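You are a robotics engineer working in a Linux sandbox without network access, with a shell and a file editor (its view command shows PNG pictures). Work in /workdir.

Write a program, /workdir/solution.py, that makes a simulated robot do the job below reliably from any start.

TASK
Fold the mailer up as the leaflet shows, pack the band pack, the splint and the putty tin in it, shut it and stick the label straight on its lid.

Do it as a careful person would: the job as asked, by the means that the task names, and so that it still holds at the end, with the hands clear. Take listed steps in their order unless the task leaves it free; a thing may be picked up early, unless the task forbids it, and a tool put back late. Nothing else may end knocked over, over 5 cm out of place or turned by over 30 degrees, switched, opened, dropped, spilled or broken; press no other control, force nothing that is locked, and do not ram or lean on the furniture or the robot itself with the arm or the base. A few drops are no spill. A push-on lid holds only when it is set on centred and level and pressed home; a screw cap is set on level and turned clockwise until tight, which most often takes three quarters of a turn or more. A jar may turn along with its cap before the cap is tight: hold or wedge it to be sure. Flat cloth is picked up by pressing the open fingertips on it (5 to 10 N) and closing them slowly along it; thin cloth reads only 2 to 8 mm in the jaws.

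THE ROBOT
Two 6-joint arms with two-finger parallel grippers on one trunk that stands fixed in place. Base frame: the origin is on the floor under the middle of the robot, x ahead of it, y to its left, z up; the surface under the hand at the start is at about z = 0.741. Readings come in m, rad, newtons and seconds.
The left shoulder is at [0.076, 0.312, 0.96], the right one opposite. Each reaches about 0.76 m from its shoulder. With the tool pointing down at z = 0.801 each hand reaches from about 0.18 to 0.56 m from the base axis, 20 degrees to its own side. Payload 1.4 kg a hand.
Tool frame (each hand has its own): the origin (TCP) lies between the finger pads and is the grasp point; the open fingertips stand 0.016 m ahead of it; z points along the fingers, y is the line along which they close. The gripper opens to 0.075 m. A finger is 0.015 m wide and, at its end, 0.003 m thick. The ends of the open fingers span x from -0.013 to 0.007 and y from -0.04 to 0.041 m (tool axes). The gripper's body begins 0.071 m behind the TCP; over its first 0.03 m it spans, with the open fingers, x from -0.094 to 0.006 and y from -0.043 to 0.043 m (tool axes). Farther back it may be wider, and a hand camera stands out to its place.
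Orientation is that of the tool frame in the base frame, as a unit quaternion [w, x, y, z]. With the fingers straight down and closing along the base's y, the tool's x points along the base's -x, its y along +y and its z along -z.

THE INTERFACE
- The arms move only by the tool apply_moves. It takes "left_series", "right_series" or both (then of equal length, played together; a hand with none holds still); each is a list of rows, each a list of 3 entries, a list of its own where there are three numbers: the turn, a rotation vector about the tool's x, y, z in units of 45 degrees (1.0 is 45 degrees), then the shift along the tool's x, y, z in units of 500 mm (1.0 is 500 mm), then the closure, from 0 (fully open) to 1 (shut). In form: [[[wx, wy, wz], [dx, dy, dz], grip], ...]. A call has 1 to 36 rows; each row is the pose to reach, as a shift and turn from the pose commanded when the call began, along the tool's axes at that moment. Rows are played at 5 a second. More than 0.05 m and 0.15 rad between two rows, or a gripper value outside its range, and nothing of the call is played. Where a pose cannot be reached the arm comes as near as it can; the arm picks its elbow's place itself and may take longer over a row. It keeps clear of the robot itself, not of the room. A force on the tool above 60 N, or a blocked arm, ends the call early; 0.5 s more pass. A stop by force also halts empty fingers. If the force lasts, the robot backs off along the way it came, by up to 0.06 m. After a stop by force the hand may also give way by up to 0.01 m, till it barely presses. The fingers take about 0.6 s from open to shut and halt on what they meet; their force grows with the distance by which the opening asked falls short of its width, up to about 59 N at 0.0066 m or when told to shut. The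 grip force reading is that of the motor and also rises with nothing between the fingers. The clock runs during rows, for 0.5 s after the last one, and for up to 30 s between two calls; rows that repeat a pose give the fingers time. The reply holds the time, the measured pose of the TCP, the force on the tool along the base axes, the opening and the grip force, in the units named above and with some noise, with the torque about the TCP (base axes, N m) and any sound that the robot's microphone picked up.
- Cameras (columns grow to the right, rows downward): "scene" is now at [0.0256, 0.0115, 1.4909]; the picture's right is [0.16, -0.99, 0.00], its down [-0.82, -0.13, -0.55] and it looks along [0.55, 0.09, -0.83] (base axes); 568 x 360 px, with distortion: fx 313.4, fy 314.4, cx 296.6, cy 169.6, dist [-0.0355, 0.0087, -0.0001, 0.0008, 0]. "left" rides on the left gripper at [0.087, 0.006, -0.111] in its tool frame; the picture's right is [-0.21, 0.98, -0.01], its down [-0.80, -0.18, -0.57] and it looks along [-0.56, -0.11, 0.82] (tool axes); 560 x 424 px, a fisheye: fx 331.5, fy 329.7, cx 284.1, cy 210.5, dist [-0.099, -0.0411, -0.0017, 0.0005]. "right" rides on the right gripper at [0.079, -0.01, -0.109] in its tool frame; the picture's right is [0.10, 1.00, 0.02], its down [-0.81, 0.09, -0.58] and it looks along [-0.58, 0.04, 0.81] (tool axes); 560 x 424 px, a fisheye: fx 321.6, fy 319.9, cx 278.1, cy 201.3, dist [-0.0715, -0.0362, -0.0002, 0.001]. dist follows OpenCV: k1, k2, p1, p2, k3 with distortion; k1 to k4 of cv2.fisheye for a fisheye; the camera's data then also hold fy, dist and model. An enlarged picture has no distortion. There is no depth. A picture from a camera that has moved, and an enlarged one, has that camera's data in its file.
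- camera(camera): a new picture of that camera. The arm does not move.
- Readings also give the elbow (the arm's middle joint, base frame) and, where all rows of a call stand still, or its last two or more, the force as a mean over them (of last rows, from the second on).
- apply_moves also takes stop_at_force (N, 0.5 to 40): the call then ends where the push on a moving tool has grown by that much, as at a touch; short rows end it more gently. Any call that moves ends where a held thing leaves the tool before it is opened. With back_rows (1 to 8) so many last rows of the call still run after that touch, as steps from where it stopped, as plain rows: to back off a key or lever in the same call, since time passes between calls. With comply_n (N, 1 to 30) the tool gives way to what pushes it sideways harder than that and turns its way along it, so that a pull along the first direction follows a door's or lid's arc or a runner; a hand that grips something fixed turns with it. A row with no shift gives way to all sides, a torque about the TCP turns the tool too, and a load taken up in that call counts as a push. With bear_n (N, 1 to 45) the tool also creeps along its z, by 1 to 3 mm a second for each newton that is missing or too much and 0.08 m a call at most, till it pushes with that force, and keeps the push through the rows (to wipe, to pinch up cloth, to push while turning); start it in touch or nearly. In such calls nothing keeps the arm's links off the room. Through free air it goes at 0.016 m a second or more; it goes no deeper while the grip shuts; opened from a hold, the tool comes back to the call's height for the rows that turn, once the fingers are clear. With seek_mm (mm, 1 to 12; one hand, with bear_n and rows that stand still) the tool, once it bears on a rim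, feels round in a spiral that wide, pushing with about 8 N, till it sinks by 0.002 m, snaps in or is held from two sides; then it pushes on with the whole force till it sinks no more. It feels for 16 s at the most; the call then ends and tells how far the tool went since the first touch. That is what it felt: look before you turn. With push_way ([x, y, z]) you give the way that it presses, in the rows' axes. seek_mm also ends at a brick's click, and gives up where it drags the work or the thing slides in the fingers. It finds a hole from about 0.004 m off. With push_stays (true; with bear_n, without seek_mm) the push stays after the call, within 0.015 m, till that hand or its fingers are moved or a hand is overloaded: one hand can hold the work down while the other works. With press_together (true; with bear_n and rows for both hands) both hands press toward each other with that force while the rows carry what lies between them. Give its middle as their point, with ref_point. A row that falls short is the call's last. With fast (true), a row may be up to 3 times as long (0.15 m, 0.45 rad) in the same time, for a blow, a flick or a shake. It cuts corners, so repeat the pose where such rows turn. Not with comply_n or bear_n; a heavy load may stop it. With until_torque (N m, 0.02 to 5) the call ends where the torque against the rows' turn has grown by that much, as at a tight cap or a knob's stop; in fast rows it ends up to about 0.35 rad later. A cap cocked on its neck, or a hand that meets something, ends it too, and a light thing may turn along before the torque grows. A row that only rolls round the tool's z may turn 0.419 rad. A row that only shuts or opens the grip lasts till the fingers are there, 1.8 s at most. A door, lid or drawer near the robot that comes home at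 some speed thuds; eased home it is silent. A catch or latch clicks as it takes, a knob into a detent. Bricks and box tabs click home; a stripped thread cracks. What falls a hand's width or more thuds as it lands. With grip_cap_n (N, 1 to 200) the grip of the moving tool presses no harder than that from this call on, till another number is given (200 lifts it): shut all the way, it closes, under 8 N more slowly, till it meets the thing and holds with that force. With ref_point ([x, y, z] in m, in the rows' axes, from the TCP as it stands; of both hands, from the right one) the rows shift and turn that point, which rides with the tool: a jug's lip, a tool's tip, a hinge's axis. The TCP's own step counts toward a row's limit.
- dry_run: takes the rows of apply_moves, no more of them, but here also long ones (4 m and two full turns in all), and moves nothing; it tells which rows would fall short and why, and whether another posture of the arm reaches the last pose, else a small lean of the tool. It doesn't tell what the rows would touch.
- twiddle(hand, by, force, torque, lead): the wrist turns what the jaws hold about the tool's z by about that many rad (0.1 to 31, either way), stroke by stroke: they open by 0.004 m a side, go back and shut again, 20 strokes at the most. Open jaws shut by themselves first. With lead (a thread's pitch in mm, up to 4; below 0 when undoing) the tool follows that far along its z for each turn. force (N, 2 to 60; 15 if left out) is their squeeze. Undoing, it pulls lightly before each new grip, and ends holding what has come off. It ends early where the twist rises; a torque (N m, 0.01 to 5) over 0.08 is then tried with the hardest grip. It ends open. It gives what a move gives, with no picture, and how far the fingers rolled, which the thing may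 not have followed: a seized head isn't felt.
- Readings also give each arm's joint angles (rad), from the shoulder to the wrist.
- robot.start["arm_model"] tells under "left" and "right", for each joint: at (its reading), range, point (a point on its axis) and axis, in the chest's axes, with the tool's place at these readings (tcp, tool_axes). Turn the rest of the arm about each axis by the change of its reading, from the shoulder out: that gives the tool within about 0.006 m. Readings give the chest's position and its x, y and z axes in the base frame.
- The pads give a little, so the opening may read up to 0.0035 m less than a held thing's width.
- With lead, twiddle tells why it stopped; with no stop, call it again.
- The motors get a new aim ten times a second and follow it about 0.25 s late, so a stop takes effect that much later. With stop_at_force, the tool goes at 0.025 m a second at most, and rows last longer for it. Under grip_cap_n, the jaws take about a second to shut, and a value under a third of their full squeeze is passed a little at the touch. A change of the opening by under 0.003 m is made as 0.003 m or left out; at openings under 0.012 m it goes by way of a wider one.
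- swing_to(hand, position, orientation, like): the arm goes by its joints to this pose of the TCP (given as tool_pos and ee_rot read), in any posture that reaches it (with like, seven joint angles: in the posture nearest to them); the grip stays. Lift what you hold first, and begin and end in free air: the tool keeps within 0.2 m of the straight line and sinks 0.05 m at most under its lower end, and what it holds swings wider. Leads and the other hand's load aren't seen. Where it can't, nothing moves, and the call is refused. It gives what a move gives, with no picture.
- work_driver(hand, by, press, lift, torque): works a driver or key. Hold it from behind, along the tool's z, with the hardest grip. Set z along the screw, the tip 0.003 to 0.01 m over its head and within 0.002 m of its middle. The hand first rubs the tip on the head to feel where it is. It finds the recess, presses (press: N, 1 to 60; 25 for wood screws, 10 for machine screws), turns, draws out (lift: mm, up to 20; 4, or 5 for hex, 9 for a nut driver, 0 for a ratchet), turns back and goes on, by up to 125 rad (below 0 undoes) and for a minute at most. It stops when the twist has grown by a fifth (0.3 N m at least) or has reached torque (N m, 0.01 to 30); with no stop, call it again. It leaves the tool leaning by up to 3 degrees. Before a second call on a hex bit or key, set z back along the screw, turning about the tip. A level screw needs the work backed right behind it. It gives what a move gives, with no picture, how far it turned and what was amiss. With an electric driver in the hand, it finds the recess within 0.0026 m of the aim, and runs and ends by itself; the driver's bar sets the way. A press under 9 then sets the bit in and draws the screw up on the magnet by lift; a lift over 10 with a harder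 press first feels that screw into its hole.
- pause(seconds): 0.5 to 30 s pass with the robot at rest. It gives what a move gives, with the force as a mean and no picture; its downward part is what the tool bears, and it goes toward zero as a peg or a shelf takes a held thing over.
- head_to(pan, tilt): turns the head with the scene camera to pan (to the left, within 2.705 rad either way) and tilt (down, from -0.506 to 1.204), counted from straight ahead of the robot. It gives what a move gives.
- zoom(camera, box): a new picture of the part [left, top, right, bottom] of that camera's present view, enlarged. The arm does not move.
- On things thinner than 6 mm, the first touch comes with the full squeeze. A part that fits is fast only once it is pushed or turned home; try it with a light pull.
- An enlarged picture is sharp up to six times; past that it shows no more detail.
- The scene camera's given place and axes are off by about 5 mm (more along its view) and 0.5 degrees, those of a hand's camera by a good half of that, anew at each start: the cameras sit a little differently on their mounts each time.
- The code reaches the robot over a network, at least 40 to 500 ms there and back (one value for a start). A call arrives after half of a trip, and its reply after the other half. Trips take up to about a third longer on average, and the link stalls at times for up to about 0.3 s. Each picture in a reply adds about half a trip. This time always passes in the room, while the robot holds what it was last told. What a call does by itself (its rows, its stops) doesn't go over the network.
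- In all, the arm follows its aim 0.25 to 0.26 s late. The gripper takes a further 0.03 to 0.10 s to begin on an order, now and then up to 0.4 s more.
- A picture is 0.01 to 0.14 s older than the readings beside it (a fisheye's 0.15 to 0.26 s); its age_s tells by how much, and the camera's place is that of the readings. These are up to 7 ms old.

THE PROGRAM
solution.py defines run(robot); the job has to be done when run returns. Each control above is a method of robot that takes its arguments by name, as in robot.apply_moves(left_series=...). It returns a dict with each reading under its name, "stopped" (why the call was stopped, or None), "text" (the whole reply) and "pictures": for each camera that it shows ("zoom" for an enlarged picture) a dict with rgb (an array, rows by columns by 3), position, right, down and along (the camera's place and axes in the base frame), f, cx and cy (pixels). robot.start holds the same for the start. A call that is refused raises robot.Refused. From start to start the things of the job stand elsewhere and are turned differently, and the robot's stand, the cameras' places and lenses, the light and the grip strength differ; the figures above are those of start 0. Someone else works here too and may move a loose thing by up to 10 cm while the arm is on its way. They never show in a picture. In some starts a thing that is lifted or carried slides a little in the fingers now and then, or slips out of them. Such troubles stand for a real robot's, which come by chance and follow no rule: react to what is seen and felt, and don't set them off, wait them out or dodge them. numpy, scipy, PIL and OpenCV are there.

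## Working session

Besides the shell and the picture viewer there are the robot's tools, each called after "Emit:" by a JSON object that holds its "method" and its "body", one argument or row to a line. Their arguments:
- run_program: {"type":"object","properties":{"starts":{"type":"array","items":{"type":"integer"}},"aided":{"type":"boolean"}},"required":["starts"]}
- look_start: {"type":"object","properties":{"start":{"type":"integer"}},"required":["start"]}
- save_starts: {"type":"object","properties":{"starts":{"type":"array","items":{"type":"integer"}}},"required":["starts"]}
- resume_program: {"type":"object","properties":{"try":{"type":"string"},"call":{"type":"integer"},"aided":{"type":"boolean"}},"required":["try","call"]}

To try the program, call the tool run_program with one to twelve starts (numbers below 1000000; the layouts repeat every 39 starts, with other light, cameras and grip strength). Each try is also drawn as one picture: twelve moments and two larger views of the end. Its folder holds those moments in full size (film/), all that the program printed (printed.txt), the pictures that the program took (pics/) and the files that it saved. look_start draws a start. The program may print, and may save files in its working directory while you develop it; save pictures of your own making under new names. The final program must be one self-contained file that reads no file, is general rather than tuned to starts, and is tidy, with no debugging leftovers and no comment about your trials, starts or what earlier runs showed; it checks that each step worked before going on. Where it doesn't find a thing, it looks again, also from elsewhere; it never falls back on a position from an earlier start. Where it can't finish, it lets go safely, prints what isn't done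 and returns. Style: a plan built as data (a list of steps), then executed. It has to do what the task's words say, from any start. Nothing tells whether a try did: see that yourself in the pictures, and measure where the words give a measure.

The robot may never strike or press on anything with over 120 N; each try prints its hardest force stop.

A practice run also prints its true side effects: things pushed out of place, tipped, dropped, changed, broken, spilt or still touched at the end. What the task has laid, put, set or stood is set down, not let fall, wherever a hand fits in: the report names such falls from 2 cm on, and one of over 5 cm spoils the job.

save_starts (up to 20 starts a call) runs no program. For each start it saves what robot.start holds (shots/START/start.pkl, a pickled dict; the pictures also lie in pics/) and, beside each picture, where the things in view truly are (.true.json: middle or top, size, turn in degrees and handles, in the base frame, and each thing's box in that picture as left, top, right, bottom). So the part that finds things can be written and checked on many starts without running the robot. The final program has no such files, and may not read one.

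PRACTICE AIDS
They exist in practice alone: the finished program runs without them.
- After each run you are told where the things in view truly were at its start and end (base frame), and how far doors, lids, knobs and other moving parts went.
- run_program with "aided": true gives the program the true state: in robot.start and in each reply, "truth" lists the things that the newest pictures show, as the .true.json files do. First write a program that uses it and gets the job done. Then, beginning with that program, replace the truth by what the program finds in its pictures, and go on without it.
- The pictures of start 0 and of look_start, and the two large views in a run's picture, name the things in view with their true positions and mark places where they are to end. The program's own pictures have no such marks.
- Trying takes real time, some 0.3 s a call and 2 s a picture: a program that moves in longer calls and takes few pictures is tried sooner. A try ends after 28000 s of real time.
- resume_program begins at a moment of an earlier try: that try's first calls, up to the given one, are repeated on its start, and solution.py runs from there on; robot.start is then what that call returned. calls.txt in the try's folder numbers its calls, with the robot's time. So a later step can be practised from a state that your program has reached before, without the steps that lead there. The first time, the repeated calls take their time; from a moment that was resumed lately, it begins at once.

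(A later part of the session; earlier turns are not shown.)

```bash
cd /workdir; ls -dt runs/* | head -8; cat exp/dev.py; tail -60 $(ls -dt runs/*323* | head -1)/printed.txt | cut -c1-220
```

```text
runs/162_start279
runs/161_start323
runs/160_start323
runs/159_start323
runs/158_start323
runs/157_start323
runs/156_start323
runs/154_start316

# ---- development helpers
import time,pickle,traceback,base64,zlib
np.set_printoptions(formatter={'float':lambda v:'%.0f'%v},linewidth=200)
_LOG=open('log.txt','w')
NOW=[0,0];FELL=[];UNTIL=[]
def log(*a):
    _LOG.write(' '.join(map(str,a))+'\n');_LOG.flush()
def print(*a): log('PRINT',*a)
TRUE_NAMES={'front wall':'front','back wall':'back','lid':'lid','tuck flap':'tuck'};SHORT={'front':'F','back':'B','lid':'lid','tuck':'tuck'}
for _s in HANDS:
    for _n,_m,_k in (('front ear','front ear','fe'),('back ear','back ear','be'),('outer wall','outer','o'),('wall top','top','t'),('inner wall','inner','i'),('lid wing','wing','w')):
        TRUE_NAMES[f'{_s} {_n}']=f'{_s} {_m}';SHORT[f'{_s} {_m}']=_s[0].upper()+_k
TRUTH={};TRUE_ANGLES={};FRESH=set()
def take_truth(r):
    if r.get('truth'): FRESH.clear()
    for t in r.get('truth') or []:
        TRUTH[t['name']]=t
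        if 'now' in t and t['name'][7:] in TRUE_NAMES: TRUE_ANGLES[TRUE_NAMES[t['name'][7:]]]=t['now'];FRESH.add(TRUE_NAMES[t['name'][7:]])
KNOWN=('stops so far','time_s','chest','head pan','left joints','right joints')+tuple(h+'_'+k for h in HANDS for k in ('tool','ee','contact','moment','opening','grip','joint','elbow','mean'))
def callers(n=7): return '>'.join(f.name for f in traceback.extract_stack()[-n-2:-2] if f.name[0] not in '_<' and f.name not in('play','move','note','execute','perform'))
def wrapped(owner,name):
    def deco(f):
        space=globals() if owner is None else None
        old=space[name] if space else getattr(owner,name)
        def _new(*a,**k): return f(old,*a,**k)
        space.__setitem__(name,_new) if space else setattr(owner,name,_new)
    return deco
@wrapped(Eyes,'corrected')
def _(old,self,r,camera):
    _moved(r);return old(self,r,camera)
def _moved(r):
    before=dict(TRUTH);take_truth(r);NOW[1]+=1
    if any(TRUTH[n]['centre'][2]<.6 for n in ('mailer',*ITEMS) if n in TRUTH) and not FELL: FELL.append(1);raise RuntimeError('fell')
    for n in ('mailer','label',*ITEMS):
        c,d=before.get(n),TRUTH.get(n)
        if c and not VERB[0] and (math.dist(c['centre'],d['centre'])>.004 or abs(c['yaw']-d['yaw'])>2) and not (n!='mailer' and re.search('carry|label',callers(14))) and not (n=='mailer' and re.search('slide|drag',callers(14))):
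            log('   MOVED',n,f"[{NOW[0]:.0f}s]",np.subtract(d['centre'],c['centre'])*1000,'%.0f'%(d['yaw']-c['yaw']),callers())
@wrapped(Rig,'note')
def _(old,self,r):
    NOW[0]=r['time_s'];_moved(r)
    e=' ; '.join(l for l in r['text'].replace(r['stopped'] or '@','').split('\n') if l and not l.startswith(KNOWN))
    if e or r['stopped']: log('   >>',f"[{r['time_s']:.0f}s]",r['stopped'] or '',e[:200],callers())
    return old(self,r)
def true_mailer():
    m=TRUTH['mailer'];return level(*m['centre'][:2],(m['centre'][2]+sum(m['foot_top_z']))/3-0.0015,m['yaw']*DEG)
def pstr(T): return f"{T[:3,3]*1000} {yaw_of(T)/DEG:.0f}"
def estr(T,t,period=360): return f"err{(T[:2,3]-t['centre'][:2])*1000} {wrap(yaw_of(T)/DEG-t['yaw'],period):.1f}" if t else ''
def astr(b):
    s=''
    for n,k in SHORT.items():
        a,t=b.angles[n],TRUE_ANGLES.get(n,0)
        if 'top' in n: continue
        if 'inner' in n: h=n.split()[0];a,t=rolled(b.angles,h),t+TRUE_ANGLES.get(h+' top',0)
        if n in b.locked_creases() and (n not in FRESH or abs(a-t)<4): continue
        if abs(a)>2.5 or n in FRESH and abs(t)>4: s+=f" {k}={a:.0f}"+(f"(!{t:.0f})" if n in FRESH and abs(a-t)>4 else '')
    return s
@wrapped(MailerFit,'track')
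def _(old,*a):
    r=old(*a);COVER.append(r[2]);return r
COVER=[]
@wrapped(None,'find_mailer')
def _(old,b):
    COVER.clear();t=time.process_time()
    try: old(b)
    finally: log(f"  SEEN [{NOW[0]:.0f}s] {pstr(b.mailer)} {estr(b.mailer,TRUTH.get('mailer'))} c{np.array(COVER)*100} {time.process_time()-t:.0f}s |"+astr(b))
@wrapped(None,'find_blank')
def _(old,b):
    old(b);log(f"  BLANK {pstr(b.mailer)} {estr(b.mailer,TRUTH.get('mailer'))} dz{(b.mailer[2,3]-true_mailer()[2,3])*1e3 if TRUTH else 0:.1f} edge {b.edge[0]:.3f} {b.edge[1]:.2f}")
@wrapped(None,'find_item')
def _(old,b,n):
    was=b.items.get(n)
    try: old(b,n)
    except Trouble: log('  ITEM',n,'NOT FOUND');raise
    i,t=b.items[n],TRUTH.get(n)
    if not was or gap(was.place,i.place)[0]>.003 or 'pack' in callers(2): log(f"  ITEM {n} {pstr(i.place)} {estr(i.place,t,180)} size{i.size*1e3}",*((np.array(t['size'])*1e3,'tilt',t['tilt']) if t else ()),'in',pstr(inverse(b.mailer)@i.place))
@wrapped(None,'find_label')
def _(old,b):
    old(b);t=TRUTH.get('label');log(f"  LABEL {pstr(b.label)} {estr(b.label,t)}",'dz%.1f'%((b.label[2,3]-t['centre'][2])*1e3) if t else '')
def snapshot(b):
    d={k:v for k,v in vars(b).items() if k not in('rig','arms','eyes','random','items')};d['items']={n:vars(i) for n,i in b.items.items()}
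    return dict(bench=d,arms={h:(a.errors,a.mount) for h,a in b.arms.items()},correction=b.eyes.correction,call=NOW[1])
SNAPS=[]
@wrapped(None,'perform')
def _(old,b,step,attempt):
    SNAPS.append(pickle.loads(pickle.dumps(snapshot(b))));pickle.dump(SNAPS,open('snaps.pkl','wb'))
    log(f"STEP [{NOW[0]:.0f}s #{NOW[1]}] {step.what} ({attempt}) cpu {time.process_time():.0f}");old(b,step,attempt)
@wrapped(Trouble,'__init__')
def _(old,self,*a):
    old(self,*a);self.where=callers(6)
Trouble.__str__=lambda self:self.args[0]+' @'+self.where
def resumed(robot,blob):
    s=pickle.loads(zlib.decompress(base64.b64decode(blob)));r=robot.pause(seconds=0.5)
    for h in HANDS: r['pictures'].update(robot.camera(camera=h)['pictures'])
    robot.start=r;b=Bench(Rig(robot));vars(b).update(s['bench']);b.items={n:Item(**i) for n,i in b.items.items()};b.eyes.correction=s['correction']
    for h,a in b.arms.items(): a.errors,a.mount=s['arms'][h];b.rig.come_to_rest(h)
    b.eyes.turn(HEAD_POSES[0]);NOW[1]+=s['call']+3;return b
def state(b,tag,*hands):
    s=f"   [{NOW[0]:.0f}s] {tag}: ";Mi=inverse(b.mailer)
    for h in hands:
        a=b.arms[h];s+=f"{h[0]} tip{apply(Mi@a.at,TIP)*1000} z{(Mi@a.at)[:3,2]*9} F{Mi[:3,:3]@a.force} o{a.opening*1000:.0f} "
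    log(s,' '.join(f"{SHORT[n]}={a:.0f}" for n,a in TRUE_ANGLES.items() if n in FRESH and abs(a-b.seen[n])>5))
VERB=[0];SHOT=[]
@wrapped(Bench,'play')
def _(old,self,*sts,**k):
    n=len(sts[0].stops);step=VERB[0] or n
    for i in range(0,n,step):
        ps=[st[i:i+step] for st in sts];old(self,*ps,**k)
        if SHOT and not k: shot(self,*SHOT)
        if VERB[0] or not k and n>5: state(self,f"{i+len(ps[0].stops)}/{n} lag"+''.join(f"{self.mailer[:3,:3].T@self.short_of(p)*1000}" for p in ps),*[p.hand for p in ps],*(self.holds if not VERB[0] or HOLDS else ()))
HOLDS=[]
def shot(b,p=(0,0,30),w=.16): b.eyes.close_up(apply(b.mailer,np.array(p)*MM),w,w*.7)
def why(b,hand,stop):
    r=b.room(hand,stop.angles,stop.without,(PARKED[OTHER[hand]],1.));T=b.mailer@stop.poses;ok=solve_arm(hand,T)[1]>.04
    log('why: reach',ok.sum(),'of',len(ok));T=T[ok]
    if not len(T): return
    g=r.clearance(T,stop.closure,True);F=folded({**b.angles,**stop.angles})
    for k in np.argsort(-g)[:1]:
        parts={n:apply(b.mailer@F[n],PANEL_POINTS[n]) for n in PANELS if n not in stop.without};parts={n:p[p[:,2]>b.mailer[2,3]+.005] for n,p in parts.items()};parts.update({n:p for n,p in b.things.items() if n not in stop.without})
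        far=whole_arm(OTHER[hand],PARKED[OTHER[hand]],1.)
        base=Room(b.arms[hand],r.table,np.zeros((0,3)),far).clearance(T[k:k+1],stop.closure,True)[0]
        gs={n:Room(b.arms[hand],-1,p,far).clearance(T[k:k+1],stop.closure,True)[0] for n,p in parts.items() if len(p)}
        log('  why z',(inverse(b.mailer)@T[k])[:3,2]*9,'x',(inverse(b.mailer)@T[k])[:3,0]*9,'table/trunk %.0f other %.0f'%(base*1e3,r.from_robot(T[k:k+1],stop.closure)[0]*1e3),{n:round(v*1e3) for n,v in gs.items() if v<.006})
WHY=[1]
@wrapped(Bench,'plan')
def _(old,self,hand,*choices):
    try: return old(self,hand,*choices)
    except Trouble as e:
        m=re.search(r'stop (\d+)',str(e))
        if m and WHY[0] and not re.search('dragging|at_ear|carrying|rehearse',callers(12)): why(self,hand,choices[-1][int(m[1])])
        raise
@wrapped(Room,'route')
def _(old,self,start,goal,closure,random):
    try: return old(self,start,goal,closure,random)
    except Trouble:
        E=np.array([start,goal]);log('why route: gaps',self.clearance(E,closure)*1e3,'robot',self.from_robot(E,closure)*1e3,'room',solve_arm(self.hand,E)[1]*100,'at',(E[:,:3,3]*1e3).ravel(),closure);raise
@wrapped(None,'camera_over_blank')
def _(old,view,mailer):
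    NOW[1]+=1;guess=view.pose;c=old(view,mailer);CAL.append('-' if c is None else '%.0f/%.1f'%(gap(guess,c)[0]*1e3,gap(guess,c)[1]/DEG))
    if len(CAL)==10: log('  CAL',*CAL);CAL.clear()
    return c
CAL=[]
for _n in ('drag',):
    @wrapped(None,_n)
    def _(old,b,frames,n=_n):
        old(b,frames);log(f"  {n.upper()} {len(frames)} to {pstr(frames[-1])}, got to {pstr(b.mailer)}")
for _n in ('carry','hook'):
    @wrapped(None,_n)
    def _(old,b,name,*a,n=_n):
        s=pstr(b.items[name].place);old(b,name,*a);log(f"  {n.upper()} {name} {s} to {pstr(b.items[name].place)}")
@wrapped(Bench,'rehearse')
def _(old,b,action,mailer,items=()):
    def act(*a):
        try: action(*a)
        except Trouble as e: log('   not at',pstr(mailer),e.args[0][4:],'hold'*('hold' in e.where),*items);raise
    return old(b,act,mailer,items)
@wrapped(None,'execute')
def _(old,b,plan):
    t=time.time()
    if UNTIL: plan=plan[:[s.what for s in plan].index(UNTIL[0])]
    try: return old(b,plan)
    except Exception: log('CRASH',*['\n  '+l.strip()[:170] for l in traceback.format_exc().split('\n') if l.strip() and l.strip()[0] not in '~^'][-5:]);return []
    finally: SNAPS.append(snapshot(b));pickle.dump(SNAPS,open('snaps.pkl','wb'));log(f"END [{NOW[0]:.0f}s #{NOW[1]}] real {time.time()-t:.0f} cpu {time.process_time():.0f}")

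BADS=[]
@wrapped(MailerFit,'track')
def _(old,self,mailer,guesses,turns):
    r=old(self,mailer,guesses,turns);A=r[1];T={n:TRUE_ANGLES[n] for n in FRESH}
    e=max([abs(A[n]-T[n]) for n in T if not re.search('top|inner',n)]+[abs(rolled(A,h)-rolled(T,h)) for h in HANDS if h+' top' in T and h+' inner' in T]+[0])
    if e>9 or r[2]<.88 or 20<guesses[-1]['lid']: BADS.append(dict(call=NOW[1],pose=self.view.pose,height=self.height,locked=self.locked,mailer=mailer,guesses=guesses,turns=list(turns),truth=T,e=e));pickle.dump(BADS,open('bads.pkl','wb'))
    return r
EYE=[]
def hand_shot(b,hand,tag,**k):
    b.rig.wait();r=b.rig.robot.camera(camera=hand);_moved(r);a=b.arms[hand];p=dict(r['pictures'][hand]);p['rgb']=cv2.imencode('.png',p['rgb'])[1]
    EYE.append(dict(tag=tag,call=NOW[1],pic=p,pose=a.at@a.camera_mount(),tool=a.at,mailer=b.mailer,label=b.label,truth=copy.deepcopy({n:TRUTH.get(n) for n in ('label','mailer',*ITEMS)}),**k));pickle.dump(EYE,open('eye.pkl','wb'))
@wrapped(Bench,'begin')
def _(old,b,st):
    r=old(b,st);c=callers(3)
    if c.endswith('stick_label') and len(st.stops)<12: hand_shot(b,st.hand,'label')
    return r
@wrapped(Bench,'home_in')
def _(old,b,hand,*a):
    old(b,hand,*a)
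    if callers(3).endswith('stick_label') and b.holds: hand_shot(b,hand,'hanging');shot(b,(0,0,90));t=TRUTH.get('label');log('   hanging',*((np.array(t['centre'])*1e3,t['yaw'],t['tilt']) if t else ()))
@wrapped(None,'has_moved')
def _(old,*a):
    NOW[1]+=1;return old(*a)
LABELS=[]
@wrapped(None,'fit_label')
def _(old,*a):
    LABELS.append(old(*a));return LABELS[-1]
@wrapped(None,'is_labelled')
def _(old,b):
    r=old(b);L=LABELS[-1];log('  LABELLED',r,L is not None and pstr(inverse(b.mailer)@L))
    if TRUTH: t,m=TRUTH['label'],TRUTH['mailer'];log('  STUCK',apply(inverse(level(*m['centre'][:2],b.mailer[2,3],m['yaw']*DEG)),np.array(t['centre']))*1e3,'yaw',t['yaw']-m['yaw'],'tilt',t['tilt'],'lid',TRUE_ANGLES['lid'])
    return r
@wrapped(Bench,'play')
def _(old,b,*sts,**k):
    old(b,*sts,**k)
    if callers(3).endswith('shut_lid') and TRUTH:
        T=TRUE_ANGLES;log(f"   LID {sts[0].stops[-1].angles['lid']:.0f}: tip{b.tip('left')} box{b.mailer[:3,:3].T@(np.array(TRUTH['mailer']['centre'])-b.mailer[:3,3])*1e3}",*(SHORT[n]+' %.0f'%T[n]+'?'*(n not in FRESH) for n in ('lid','tuck') if n in T))
```

```bash
cd /workdir; sed -n '/after:/,$p' runs/161_start323/log.txt | cut -c1-170 | head -24; echo; sed -n '/after:/,$p' runs/162_start279/log.txt | cut -c1-170 | head -16; grep -h -A3 "stick the label" runs/15[04]_*/log.txt | grep -v "^--" | cut -c1-150 | head -50; grep STUCK runs/1[45]*/log.txt | cut -c1-120
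```

```text
 after: tip[-413 -141 236] F[0 -1 -1] lid 91.0? tuck 88.6? B 91.2? F 89.2? Lw 89.1 Rw 88.9? []
  LABEL [600 -363 823] -67 err[-9 -6] -0.8 dz4.4
   [1333s] 1/1 lag[-1 -1 1]: r tip[453 172 74] z[-3 8 -2] F[-0 -0 -2] o30  Lw=89
   [1339s] 1/5 lag[1 -0 -5]: r tip[450 173 86] z[-3 8 -3] F[-0 -5 -0] o0  Lw=89
   [1340s] 2/5 lag[2 -1 -4]: r tip[450 173 87] z[-3 8 -3] F[0 -2 -4] o0  Lw=89
   [1341s] 3/5 lag[2 -0 -2]: r tip[450 173 87] z[-3 8 -3] F[1 4 -6] o0  Lw=89
   [1342s] 4/5 lag[-0 17 45]: r tip[451 158 90] z[-2 8 -4] F[0 1 -9] o0  Lw=89
   [1343s] 5/5 lag[3 33 80]: r tip[447 143 95] z[-2 7 -5] F[0 4 -15] o0  Lw=89
   [1366s] 1/1 lag[-1 1 0]: r tip[55 -13 150] z[0 8 -5] F[3 -1 -0] o0  Lw=89 tuck=89
   hanging [436 20 870] -96.0 45
   [1371s] 1/4 lag[-1 1 1]: r tip[55 -13 121] z[0 8 -5] F[-0 1 1] o0  Lw=89 tuck=89
   [1373s] 2/4 lag[-1 -1 2]: r tip[56 -24 105] z[0 8 -5] F[-4 1 -0] o0  Lw=89
   [1374s] 3/4 lag[-0 0 1]: r tip[55 -30 91] z[0 8 -5] F[0 0 2] o0  Lw=89
   [1375s] 4/4 lag[-2 -1 -0]: r tip[57 -32 76] z[0 8 -5] F[-1 0 1] o0  Lw=89
   [1379s] 1/1 lag[-1 -0 1]: r tip[56 -29 81] z[0 8 -5] F[-0 0 -1] o14  Lw=89
   [1381s] 1/2 lag[-1 0 0]: r tip[76 -49 94] z[0 8 -5] F[-2 1 -1] o14  Lw=89
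   [1383s] 2/2 lag[-0 1 1]: r tip[113 -72 96] z[0 7 -6] F[-4 -1 -2] o14  Lw=89 tuck=89
   [1387s] 1/44 lag[2 0 -1]: r tip[48 28 70] z[-3 2 -8] F[-2 4 3] o0  Lw=89
   [1388s] 2/44 lag[-0 0 1]: r tip[50 28 68] z[-3 2 -8] F[-3 2 7] o0  Lw=89
   [1389s] 3/44 lag[-0 0 1]: r tip[50 28 67] z[-3 2 -8] F[-1 1 8] o0  Lw=89
   [1390s] 4/44 lag[-0 1 1]: r tip[50 27 84] z[-3 2 -8] F[-2 1 -1] o0  Lw=89
   [1391s] 5/44 lag[0 1 1]: r tip[18 27 83] z[-3 2 -8] F[2 -2 0] o0  Lw=89 tuck=89
   [1392s] 6/44 lag[1 1 0]: r tip[17 27 69] z[-3 2 -8] F[0 -1 2] o0  Lw=89
   [1394s] 7/44 lag[-2 1 1]: r tip[20 27 68] z[-3 2 -8] F[-1 3 7] o0  Lw=89

 after: tip[-388 -193 253] F[1 -0 -0] lid 91.1? tuck 88.5? B 91.1? F 89.2? Lw 89.1 Rw 88.9? []
  LABEL [616 -259 806] -117 err[-3 -4] -0.8 dz0.2
   [1327s] 1/1 lag[1 -0 0]: r tip[309 178 75] z[3 8 -2] F[-1 -1 2] o30  tuck=88
   [1331s] 1/5 lag[0 -1 -5]: r tip[309 180 86] z[2 8 -3] F[0 1 -3] o0  tuck=88
   [1332s] 2/5 lag[1 -1 -6]: r tip[309 181 89] z[2 8 -3] F[-2 -4 -2] o0  tuck=88
   [1333s] 3/5 lag[3 -8 -26]: r tip[307 187 111] z[2 8 -3] F[-2 0 -1] o0  tuck=88
   [1334s] 4/5 lag[0 0 0]: r tip[311 182 135] z[2 8 -3] F[-1 3 -2] o0  tuck=88
   [1336s] 5/5 lag[1 -1 1]: r tip[309 183 174] z[2 8 -3] F[-1 3 -3] o0  tuck=88
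   [1354s] 1/1 lag[-0 0 0]: r tip[55 -12 150] z[-1 8 -5] F[-1 -0 -2] o0  tuck=88
   hanging [436 33 859] -95.0 43
   [1358s] 1/4 lag[-1 -0 0]: r tip[55 -12 122] z[-1 8 -5] F[-2 0 0] o0  tuck=88
   [1360s] 2/4 lag[-1 0 0]: r tip[56 -24 107] z[-1 8 -5] F[-1 -1 -0] o0  tuck=88
   [1361s] 3/4 lag[-1 1 1]: r tip[56 -31 91] z[-1 8 -5] F[-0 1 2] o0  
   [1362s] 4/4 lag[1 -1 -2]: r tip[54 -32 78] z[-1 7 -6] F[0 1 0] o0  
   [1367s] 1/1 lag[1 1 1]: r tip[54 -30 81] z[-1 8 -5] F[1 -1 0] o14  
   [1369s] 1/2 lag[-0 1 1]: r tip[76 -49 93] z[-1 8 -5] F[-1 0 -1] o14  
PRINT Not done: fold the tuck flap; fold the left wing; fold the right wing; shut the lid; press the lid home; stick the label on; see that the lid ha
STEP [1226s #575] stick the label on (0) cpu 111
  LABEL [667 -282 826] -62 err[5 -1] 0.2 dz4.1
   hanging [436 32 877] -94.0 43
   [1306s] 44/44 lag[-1 0 2]: r tip[-22 -25 83] z[-3 2 -8] F[-5 3 -1] o0 l tip[-76 -22 64] z[6 2 -6] F[-0 1 6] o0  tuck=89
PRINT Not done: shut the lid; press the lid home; stick the label on; see that the lid has stayed shut
STEP [1395s #725] stick the label on (0) cpu 128
  LABEL [457 -270 816] -85 err[6 9] 1.1 dz-7.0
   hanging [434 33 870] -87.0 45
   [1470s] 44/44 lag[0 2 -0]: r tip[-23 -27 84] z[-3 2 -8] F[4 -3 0] o0 l tip[-75 -23 63] z[3 2 -8] F[-0 -1 5] o0  tuck=89
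PRINT Not done: fold the tuck flap; fold the left wing; fold the right wing; shut the lid; press the lid home; stick the label on; see that the lid ha
PRINT Not done: shut the lid; press the lid home; stick the label on; see that the lid has stayed shut
STEP [1569s #594] stick the label on (0) cpu 107
  LABEL [564 -88 832] -99 err[-4 2] -0.3 dz8.6
   hanging [430 27 876] -93.0 44
   [1650s] 44/44 lag[-1 3 1]: r tip[-22 -28 83] z[-3 2 -8] F[-1 0 0] o0 l tip[-75 -23 65] z[5 2 -7] F[1 0 7] o0  tuck=89
STEP [1258s #563] stick the label on (0) cpu 104
  LABEL [740 -160 820] -96 err[1 0] -0.2 dz4.8
   hanging [420 33 867] -96.0 44
   [1340s] 44/44 lag[1 2 1]: r tip[-24 -27 83] z[-3 2 -8] F[3 -3 -0] o0 l tip[-75 -23 64] z[5 3 -6] F[-1 -0 4] o0  tuck=88
PRINT Not done: shut the lid; press the lid home; stick the label on; see that the lid has stayed shut
STEP [1406s #618] stick the label on (0) cpu 121
  LABEL [624 -301 825] -93 err[2 -1] 0.3 dz3.5
   hanging [426 35 874] -96.0 44
   [1489s] 44/44 lag[1 1 1]: r tip[-24 -26 83] z[-3 2 -8] F[-4 3 -0] o0 l tip[-76 -23 64] z[5 2 -7] F[-0 -1 6] o0  tuck=89
STEP [1327s #622] stick the label on (0) cpu 116
  LABEL [510 -186 823] -110 err[-1 -4] 0.2 dz8.2
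   hanging [422 73 869] -98.0 44
   [1400s] 44/44 lag[0 0 1]: r tip[-23 -25 83] z[-3 2 -8] F[1 -1 -1] o0 l tip[-75 -23 62] z[6 4 -5] F[-0 0 6] o0  tuck=89
STEP [1301s #614] stick the label on (0) cpu 115
  LABEL [516 -176 834] -122 err[-5 3] 0.2 dz10.8
   hanging [457 61 876] -96.0 44
   [1377s] 44/44 lag[2 -0 -0]: r tip[-25 -25 83] z[-3 2 -8] F[-2 1 -1] o0 l tip[-77 -24 63] z[3 2 -8] F[-0 -0 4] o0  tuck=89
PRINT Not done: stand the front wall up; turn in the left front ear; lock the left side; lock the right side; pack the band pack; pack the splint; pac
STEP [1366s #634] stick the label on (0) cpu 111
  LABEL [600 -117 826] -70 err[-6 -9] -0.2 dz18.4
   hanging [418 -9 862] -89.0 43
   [1442s] 44/44 lag[-19 1 1]: r tip[3 -27 83] z[-3 2 -8] F[5 -2 0] o0 l tip[-71 -24 64] z[4 -0 -8] F[-1 -2 8] o0  tuck=88
STEP [1450s #667] stick the label on (1) cpu 115
  SEEN [1450s] [404 -4 751] -90 err[-3 -8] -0.2 c[93] 0s | lid=90
  LABELLED False False
  STUCK [443 -104 169] yaw -90.0 tilt 90 lid 90.4
PRINT Could not stick the label on: the label is not to be seen @stick_label>find_label>search.
STEP [1458s #681] stick the label on (2) cpu 116
  SEEN [1461s] [404 -4 751] -90 err[-3 -8] -0.3 c[94] 0s | lid=90
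  LABELLED False False
  STUCK [443 -104 169] yaw -90.0 tilt 90 lid 90.4
PRINT Could not stick the label on: the label is not to be seen @stick_label>find_label>search.
STEP [1467s #698] stick the label on (3) cpu 117
  SEEN [1470s] [404 -4 751] -90 err[-3 -8] -0.3 c[94] 0s | lid=90
runs/146_start244/log.txt:  STUCK [13 4 61] yaw 0.0 tilt 2 lid 90.9
runs/146_start252/log.txt:  STUCK [-10 12 90] yaw -4.0 tilt 31 lid 57.6
runs/146_start254/log.txt:  STUCK [10 -3 60] yaw 1.0 tilt 2 lid 91.1
runs/146_start257/log.txt:  STUCK [11 6 74] yaw -4.0 tilt 20 lid 74.7
runs/146_start261/log.txt:  STUCK [-8 3 88] yaw -2.0 tilt 20 lid 69.0
runs/150_start276/log.txt:  STUCK [15 2 60] yaw 0.0 tilt 2 lid 91.0
runs/150_start280/log.txt:  STUCK [14 -2 71] yaw 0.0 tilt 2 lid 91.0
runs/150_start296/log.txt:  STUCK [11 2 55] yaw -3.0 tilt 2 lid 91.0
runs/150_start298/log.txt:  STUCK [16 4 59] yaw -3.0 tilt 2 lid 91.1
runs/150_start308/log.txt:  STUCK [17 3 60] yaw -3.0 tilt 2 lid 91.0
runs/150_start309/log.txt:  STUCK [15 3 56] yaw -5.0 tilt 2 lid 91.0
runs/150_start311/log.txt:  STUCK [13 3 53] yaw -2.0 tilt 2 lid 91.0
runs/153_start279/log.txt:  STUCK [16 -0 64] yaw -1.0 tilt 2 lid 91.0
runs/154_start316/log.txt:  STUCK [443 -104 169] yaw -90.0 tilt 90 lid 90.4
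runs/154_start316/log.txt:  STUCK [443 -104 169] yaw -90.0 tilt 90 lid 90.4
runs/154_start316/log.txt:  STUCK [443 -104 169] yaw -90.0 tilt 90 lid 90.4
runs/154_start316/log.txt:  STUCK [443 -104 169] yaw -90.0 tilt 90 lid 90.4
runs/154_start320/log.txt:  STUCK [19 2 57] yaw 0.0 tilt 2 lid 91.1
runs/154_start321/log.txt:  STUCK [18 -0 62] yaw 0.0 tilt 2 lid 91.0
runs/154_start324/log.txt:  STUCK [13 2 54] yaw -3.0 tilt 2 lid 91.1
runs/154_start326/log.txt:  STUCK [18 -1 62] yaw 0.0 tilt 2 lid 91.1
runs/154_start333/log.txt:  STUCK [18 -1 59] yaw 0.0 tilt 2 lid 91.0
```

```bash
cd /workdir; ls runs/161_start323/pics | tail -20; cat tools/pic.py; grep -n "LABEL\b\|FEEDER" src/*.py | head; sed -n '/^def whiteness/,$p' src/survey.py
```

```text
773_scene.json
773_scene.png
774_zoom.json
774_zoom.png
775_scene.json
775_scene.png
776_zoom.json
776_zoom.png
777_scene.json
777_scene.png
780_scene.json
780_scene.png
781_zoom.json
781_zoom.png
782_scene.json
782_scene.png
783_zoom.json
783_zoom.png
784_scene.json
784_scene.png
"""python3 tools/pic.py RUN:CALL[,CALL] ... [cols=3 scale=.8 crop=l,t,r,b] -> tmp/m.png ; last zoom at or before the call"""
import sys,glob,cv2,numpy as np
def zoomfile(run,call):
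    d='/workdir/runs/'+run;C=[int(l.split()[0]) for l in open(d+'/calls.txt') if l.split()[-1]=='zoom'];F=sorted(glob.glob(d+'/pics/*zoom.png'),key=lambda f:int(f.split('/')[-1].split('_')[0]))
    C=C[len(C)-len(F):];return F[max(k for k,c in enumerate(C) if c<=call)]
if __name__=='__main__':
    o=dict(cols='3',scale='.8',crop='');o.update(a.split('=') for a in sys.argv[1:] if '=' in a);ims=[]
    for a in sys.argv[1:]:
        if ':' in a:
            r,cs=a.split(':')
            for c in cs.split(','):
                im=cv2.imread(zoomfile(r,int(c)));im=cv2.resize(im,(568,360))
                if o['crop']: l,t,R,b=map(int,o['crop'].split(','));im=im[t:b,l:R]
                im=cv2.resize(im,None,fx=float(o['scale']),fy=float(o['scale']),interpolation=cv2.INTER_AREA);cv2.putText(im,r.split('start')[1]+'#'+c,(3,12),0,.4,(0,255,255));ims.append(im)
    c=min(int(o['cols']),len(ims));ims+=[ims[0]*0]*(-len(ims)%c);cv2.imwrite('/workdir/tmp/m.png',np.vstack([np.hstack(ims[i:i+c]) for i in range(0,len(ims),c)]))
src/label.py:59:    label = fit_label(view, best_rectangle(view, whiteness(view, bench.table_hue), top, 0.1, LABEL, yaws)[0])
src/label.py:63:    return abs(yaw_of(label)) < 8 * DEG and np.all(np.abs(apply(label, rim_of(LABEL)[0]))[:, :2] < (0.093, 0.063))
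src/look.py:154:    bench.things["feeder"] = box_points(bench.label @ FEEDER_FOOT, FEEDER)
src/survey.py:15:LABEL = np.array([110, 92, 0]) * MM
src/survey.py:16:FEEDER = np.array([124, 148, 75]) * MM
src/survey.py:17:FEEDER_FOOT = pose(None, (0, 0.025, -FEEDER[2]))
src/survey.py:167:    place, gain = best_rectangle(view, gain, np.array([0.55, 0, height + FEEDER[2]]), 0.55, LABEL + 0.006, range(-180, 0, 8), 5 * MM)
src/survey.py:173:    points, outward = rim_of(LABEL)
def whiteness(view, table):
    return np.clip((hues(cv2.dilate(view.rgb, np.ones((3, 3))))[..., 2] - table[2] + 0.6) / 1.0, 0, 1).astype(np.float32)


def spot_label(view, height, table):
    """About where the white label lies on its dark feeder, or None."""
    gain = whiteness(view, table) + 0.6 * tealness(view.rgb)
    place, gain = best_rectangle(view, gain, np.array([0.55, 0, height + FEEDER[2]]), 0.55, LABEL + 0.006, range(-180, 0, 8), 5 * MM)
    return place if gain > 0.5 else None


def fit_label(view, guess):
    """The label's pose from a close view, or None."""
    points, outward = rim_of(LABEL)
    light = cv2.morphologyEx(view.rgb.min(-1), cv2.MORPH_CLOSE, np.ones((11, 11)))
    x, agree = fit_outline(view, light, lambda x: apply(level(*x), [points, points + MM * outward]),
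                           np.array([*guess[:3, 3], yaw_of(guess)]), np.array([0.01, 0.01, 0.0003, 0.1]), (24, 14, 8, 4, 3))
    return level(*x) if agree.mean() > 0.55 else None
```

```bash
cd /workdir; ls runs/161_start323/film runs/161_start323/pics | grep -v json | head -60 | tr '\n' ' '; cat tools/eye.py; python3 tools/eye.py 161_start323,162_start279 0 0.7
```

```text
runs/161_start323/film: 00_1143s.png 01_1149s.png 02_1275s.png 03_1324s.png 04_1394s.png 05_1444s.png 06_1447s.png 07_1447s.png 08_1448s.png 09_1451s.png 10_1452s.png 11_1452s.png  runs/161_start323/pics: 595_zoom.png 597_left.png 598_right.png 603_scene.png 619_zoom.png 636_zoom.png 654_zoom.png 655_zoom.png 683_zoom.png 684_zoom.png 685_scene.png 686_zoom.png 689_right.png 708_right.png 709_zoom.png 767_zoom.png 768_scene.png 769_zoom.png 770_scene.png 773_scene.png 774_zoom.png 775_scene.png 776_zoom.png 777_scene.png 780_scene.png 781_zoom.png 782_scene.png 783_zoom.png 784_scene.png """python3 tools/eye.py RUN[,RUN] FROMCALL [scale] -> tmp/m.png"""
import sys,pickle,cv2,numpy as np,glob
rows=[]
for r in sys.argv[1].split(','):
    E=pickle.load(open(glob.glob(f'/workdir/runs/{r}/**/eye.pkl',recursive=True)[0],'rb'));ims=[]
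    for e in E:
        if e['call']>=int(sys.argv[2]) and e['tag'] not in('band pack','splint','putty tin'):
            s=float(sys.argv[3]) if len(sys.argv)>3 else .5
            im=cv2.resize(cv2.imdecode(e['pic']['rgb'],1)[...,::-1],(int(560*s),int(424*s)),interpolation=cv2.INTER_AREA);ims.append(cv2.putText(im.copy(),f"{r[-3:]} {e['tag']} {e['call']}",(3,12),0,.4,(0,255,255)))
    rows+=ims
c=min(4,len(rows));rows+=[rows[0]*0]*(-len(rows)%c);cv2.imwrite('/workdir/tmp/m.png',np.vstack([np.hstack(rows[i:i+c]) for i in range(0,len(rows),c)]))
```

View /workdir/tmp/m.png

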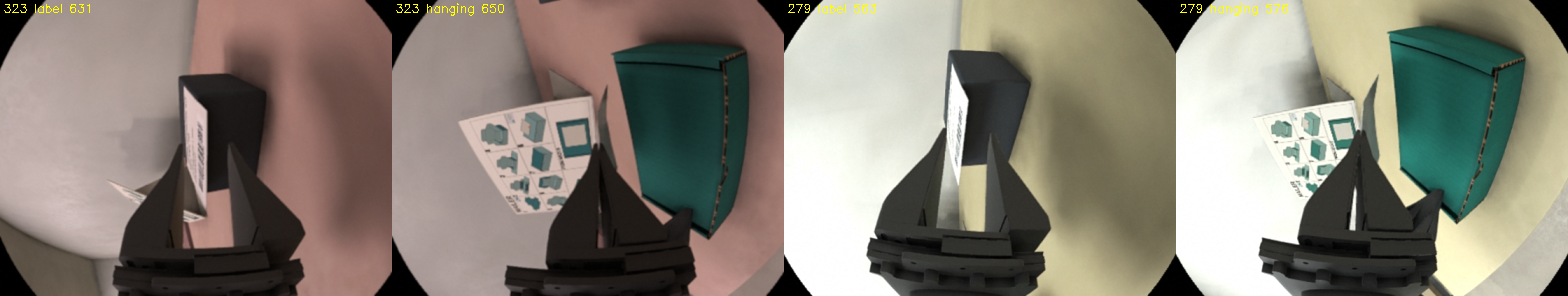

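```bash
cd /workdir; grep -h "BLANK\|SEEN" runs/154_start323/log.txt | head -2 | cut -c1-120; grep SEEN runs/161_start323/log.txt | head -3 | cut -c1-120;  grep -h "BLANK" runs/150_start279/log.txt; ls exp; python3 - <<E
import pickle
E=pickle.load(open('runs/161_start323/eye.pkl','rb'))
print(E[0]['truth']['label'])
import json,glob
for t in json.load(open(glob.glob('shots/1000/pics/*scene.true.json')[0])):
    if 'feeder' in str(t) or 'label' in str(t): print(t)
E
grep -l "label_peeling\|corner_grasp" exp/*
```

```text
  BLANK [405 -63 748] -108 err[-5 -5] -0.1 dz4.5 edge 0.227 0.09
  SEEN [59s] [405 -63 748] -108 err[-5 -5] -0.1 c[95] 0s |
  SEEN [1190s] [409 41 748] -90 err[-5 -6] -0.3 c[96] 1s | lid=3 tuck=63 Lw=48 Rw=50
  SEEN [1232s] [411 35 748] -91 err[-4 -5] -0.6 c[95] 1s | tuck=63 Lw=83 Rw=50
  SEEN [1275s] [414 36 748] -90 err[-4 -6] -0.8 c[96] 1s | tuck=63 Lw=83 Rw=86
  BLANK [418 19 731] -132 err[1 -4] 0.0 dz0.4 edge 0.263 0.05
body.py
c1.py
dev.py
go.py
k1.py
k2.py
k3.py
l1.py
l2.py
l3.py
l4.py
lab.py
leaf.py
m1.py
m2.py
m3.py
m4.py
m5.py
p1.py
p2.py
p3.py
p4.py
p5.py
p6.py
p7.py
stored.py
u1.py
u2.py
x.py
z1.py
z2.py
{'name': 'label', 'centre': [0.609, -0.357, 0.819], 'size': [0.11, 0.092, 0.0], 'yaw': -66.0, 'tilt': 0, 'foot_top_z': [0.818, 0.82]}
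```

```bash
cd /workdir; cat exp/lab.py; cat exp/go.py; ls shots/1000/pics; python3 - <<E
import json,glob
d=json.load(open(glob.glob('shots/1000/pics/*scene.true.json')[0]))
d=d if isinstance(d,list) else d.get('things',d)
for t in d:
    if 'feeder' in str(t) or 'label' in str(t): print(t)
E
cat tools/res.py
```

```text
def lab(tag):
    t=TRUTH['label'];f=TRUTH.get('label feeder',{});log('      label',tag,t['centre'],t['yaw'],t['tilt'],t['foot_top_z'],'feeder',f.get('centre'),f.get('tilt'))
def lstop(frame,p,slope,opening=0,back=0,skews=(-15,0,15),speed=.03):
    turns = np.array([rot(-EX * slope * DEG) @ axes(z, s * np.cross(EZ, z)) for s in (1,-1) for z in rot(np.outer(skews, EZ) * DEG) @ EY])
    poses = frame @ pose(turns, np.array(p) * MM - turns @ TIP) @ pose(None, -back * MM * EZ)
    return Stop(poses, np.tile((np.array(skews) / 30) ** 2, 2), closure=closure_for(opening), without=("feeder",),speed=speed, grasps=1e3 * np.arange(len(turns)))
def shut_bench(robot):
    TRUTH['mailer']=dict(centre=[.411,.040,.736],yaw=-90,tilt=0,foot_top_z=[.734,.737])
    return stored_bench(robot,TRAY+'Lw=102 Rw=101 tuck=98 lid=90')
tstr=lambda r:''
def go(b):
    b.attempts.clear();left=execute(b,PLAN);b.recover();log('LEFT',[s.what for s in left][:1])
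000_left.json
000_left.png
000_left.true.json
000_right.json
000_right.png
000_right.true.json
000_scene.json
000_scene.png
000_scene.true.json
{'name': 'label', 'centre': [0.739, -0.16, 0.815], 'size': [0.11, 0.092, 0.0], 'yaw': -96.0, 'tilt': 0, 'foot_top_z': [0.814, 0.816], 'box': [361, 157, 394, 182]}
import sys,pickle,zlib,base64,glob
d=glob.glob(f'/workdir/runs/{sys.argv[1]}')[0];S=pickle.load(open(d+'/snaps.pkl','rb'));s=[s for s in S if s['call']==int(sys.argv[2])][0]
print(f"BLOB={base64.b64encode(zlib.compress(pickle.dumps(s)))!r}")
print('''def run(robot):
    b=resumed(robot,BLOB)
    try: go(b)
    except Trouble as e: log('Trouble',e)
    except Exception: log('CRASH',traceback.format_exc()[-700:])
''')
```

```bash
cd /workdir; cat > exp/pe.py <<'E'
def peel_test(b,stations,deep=-34):
    frame=inverse(b.mailer)@b.label
    stops=[corner_grasp(frame, (42, deep, 0), 6, 0, *jaws) for jaws in ((30, 45), (30, 0), (0, 0))]
    stops+=[corner_grasp(frame,(x,y,z),slope,roll,force=frame[:3,:3]@f,speed=0.02) for x,y,z,slope,roll,f in stations]
    st=b.plan('right',stops)
    b.play(b.begin(st)[:1]);b.home_in('right',st.poses[1]);hand_shot(b,'right','grasp');b.rig.grip('right',1)
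    Li=inverse(b.label);a=b.arms['right'];c0=np.array(TRUTH['label']['centre'])
    for k in range(2,len(stops)):
        b.play(st[k:k+1]);b.eyes.close_up(b.label[:3,3],.1,.07);t=TRUTH['label'];tip=apply(Li@a.at,TIP)*1e3
        log(k,'#%d'%NOW[1],'tip',tip,'z',(Li@a.at)[:3,2]*99,'y',(Li@a.at)[:3,1]*99,'F',Li[:3,:3]@a.force,'lab',Li[:3,:3]@(t['centre']-c0)*1e3,t['tilt'])
        if tip[2]>30: log('OFF at',k);break
def run(robot):
    b=Bench(Rig(robot));execute(b,[PLAN[0],PLAN[2]])
    try: peel_test(b,[(42,-33,h,20,r,(0,0,p)) for h,r,p in ((6,0,2.5),(8,-6,4),(10,-12,4),(12,-12,4),(12,-12,5.5),(12,-24,5.5),(12,0,5.5),(12,12,5.5),(12,-12,8),(12,-12,10))])
    except Trouble as e: log('Trouble',e)
E
sh b.sh pe
```

```text
(no output)
```

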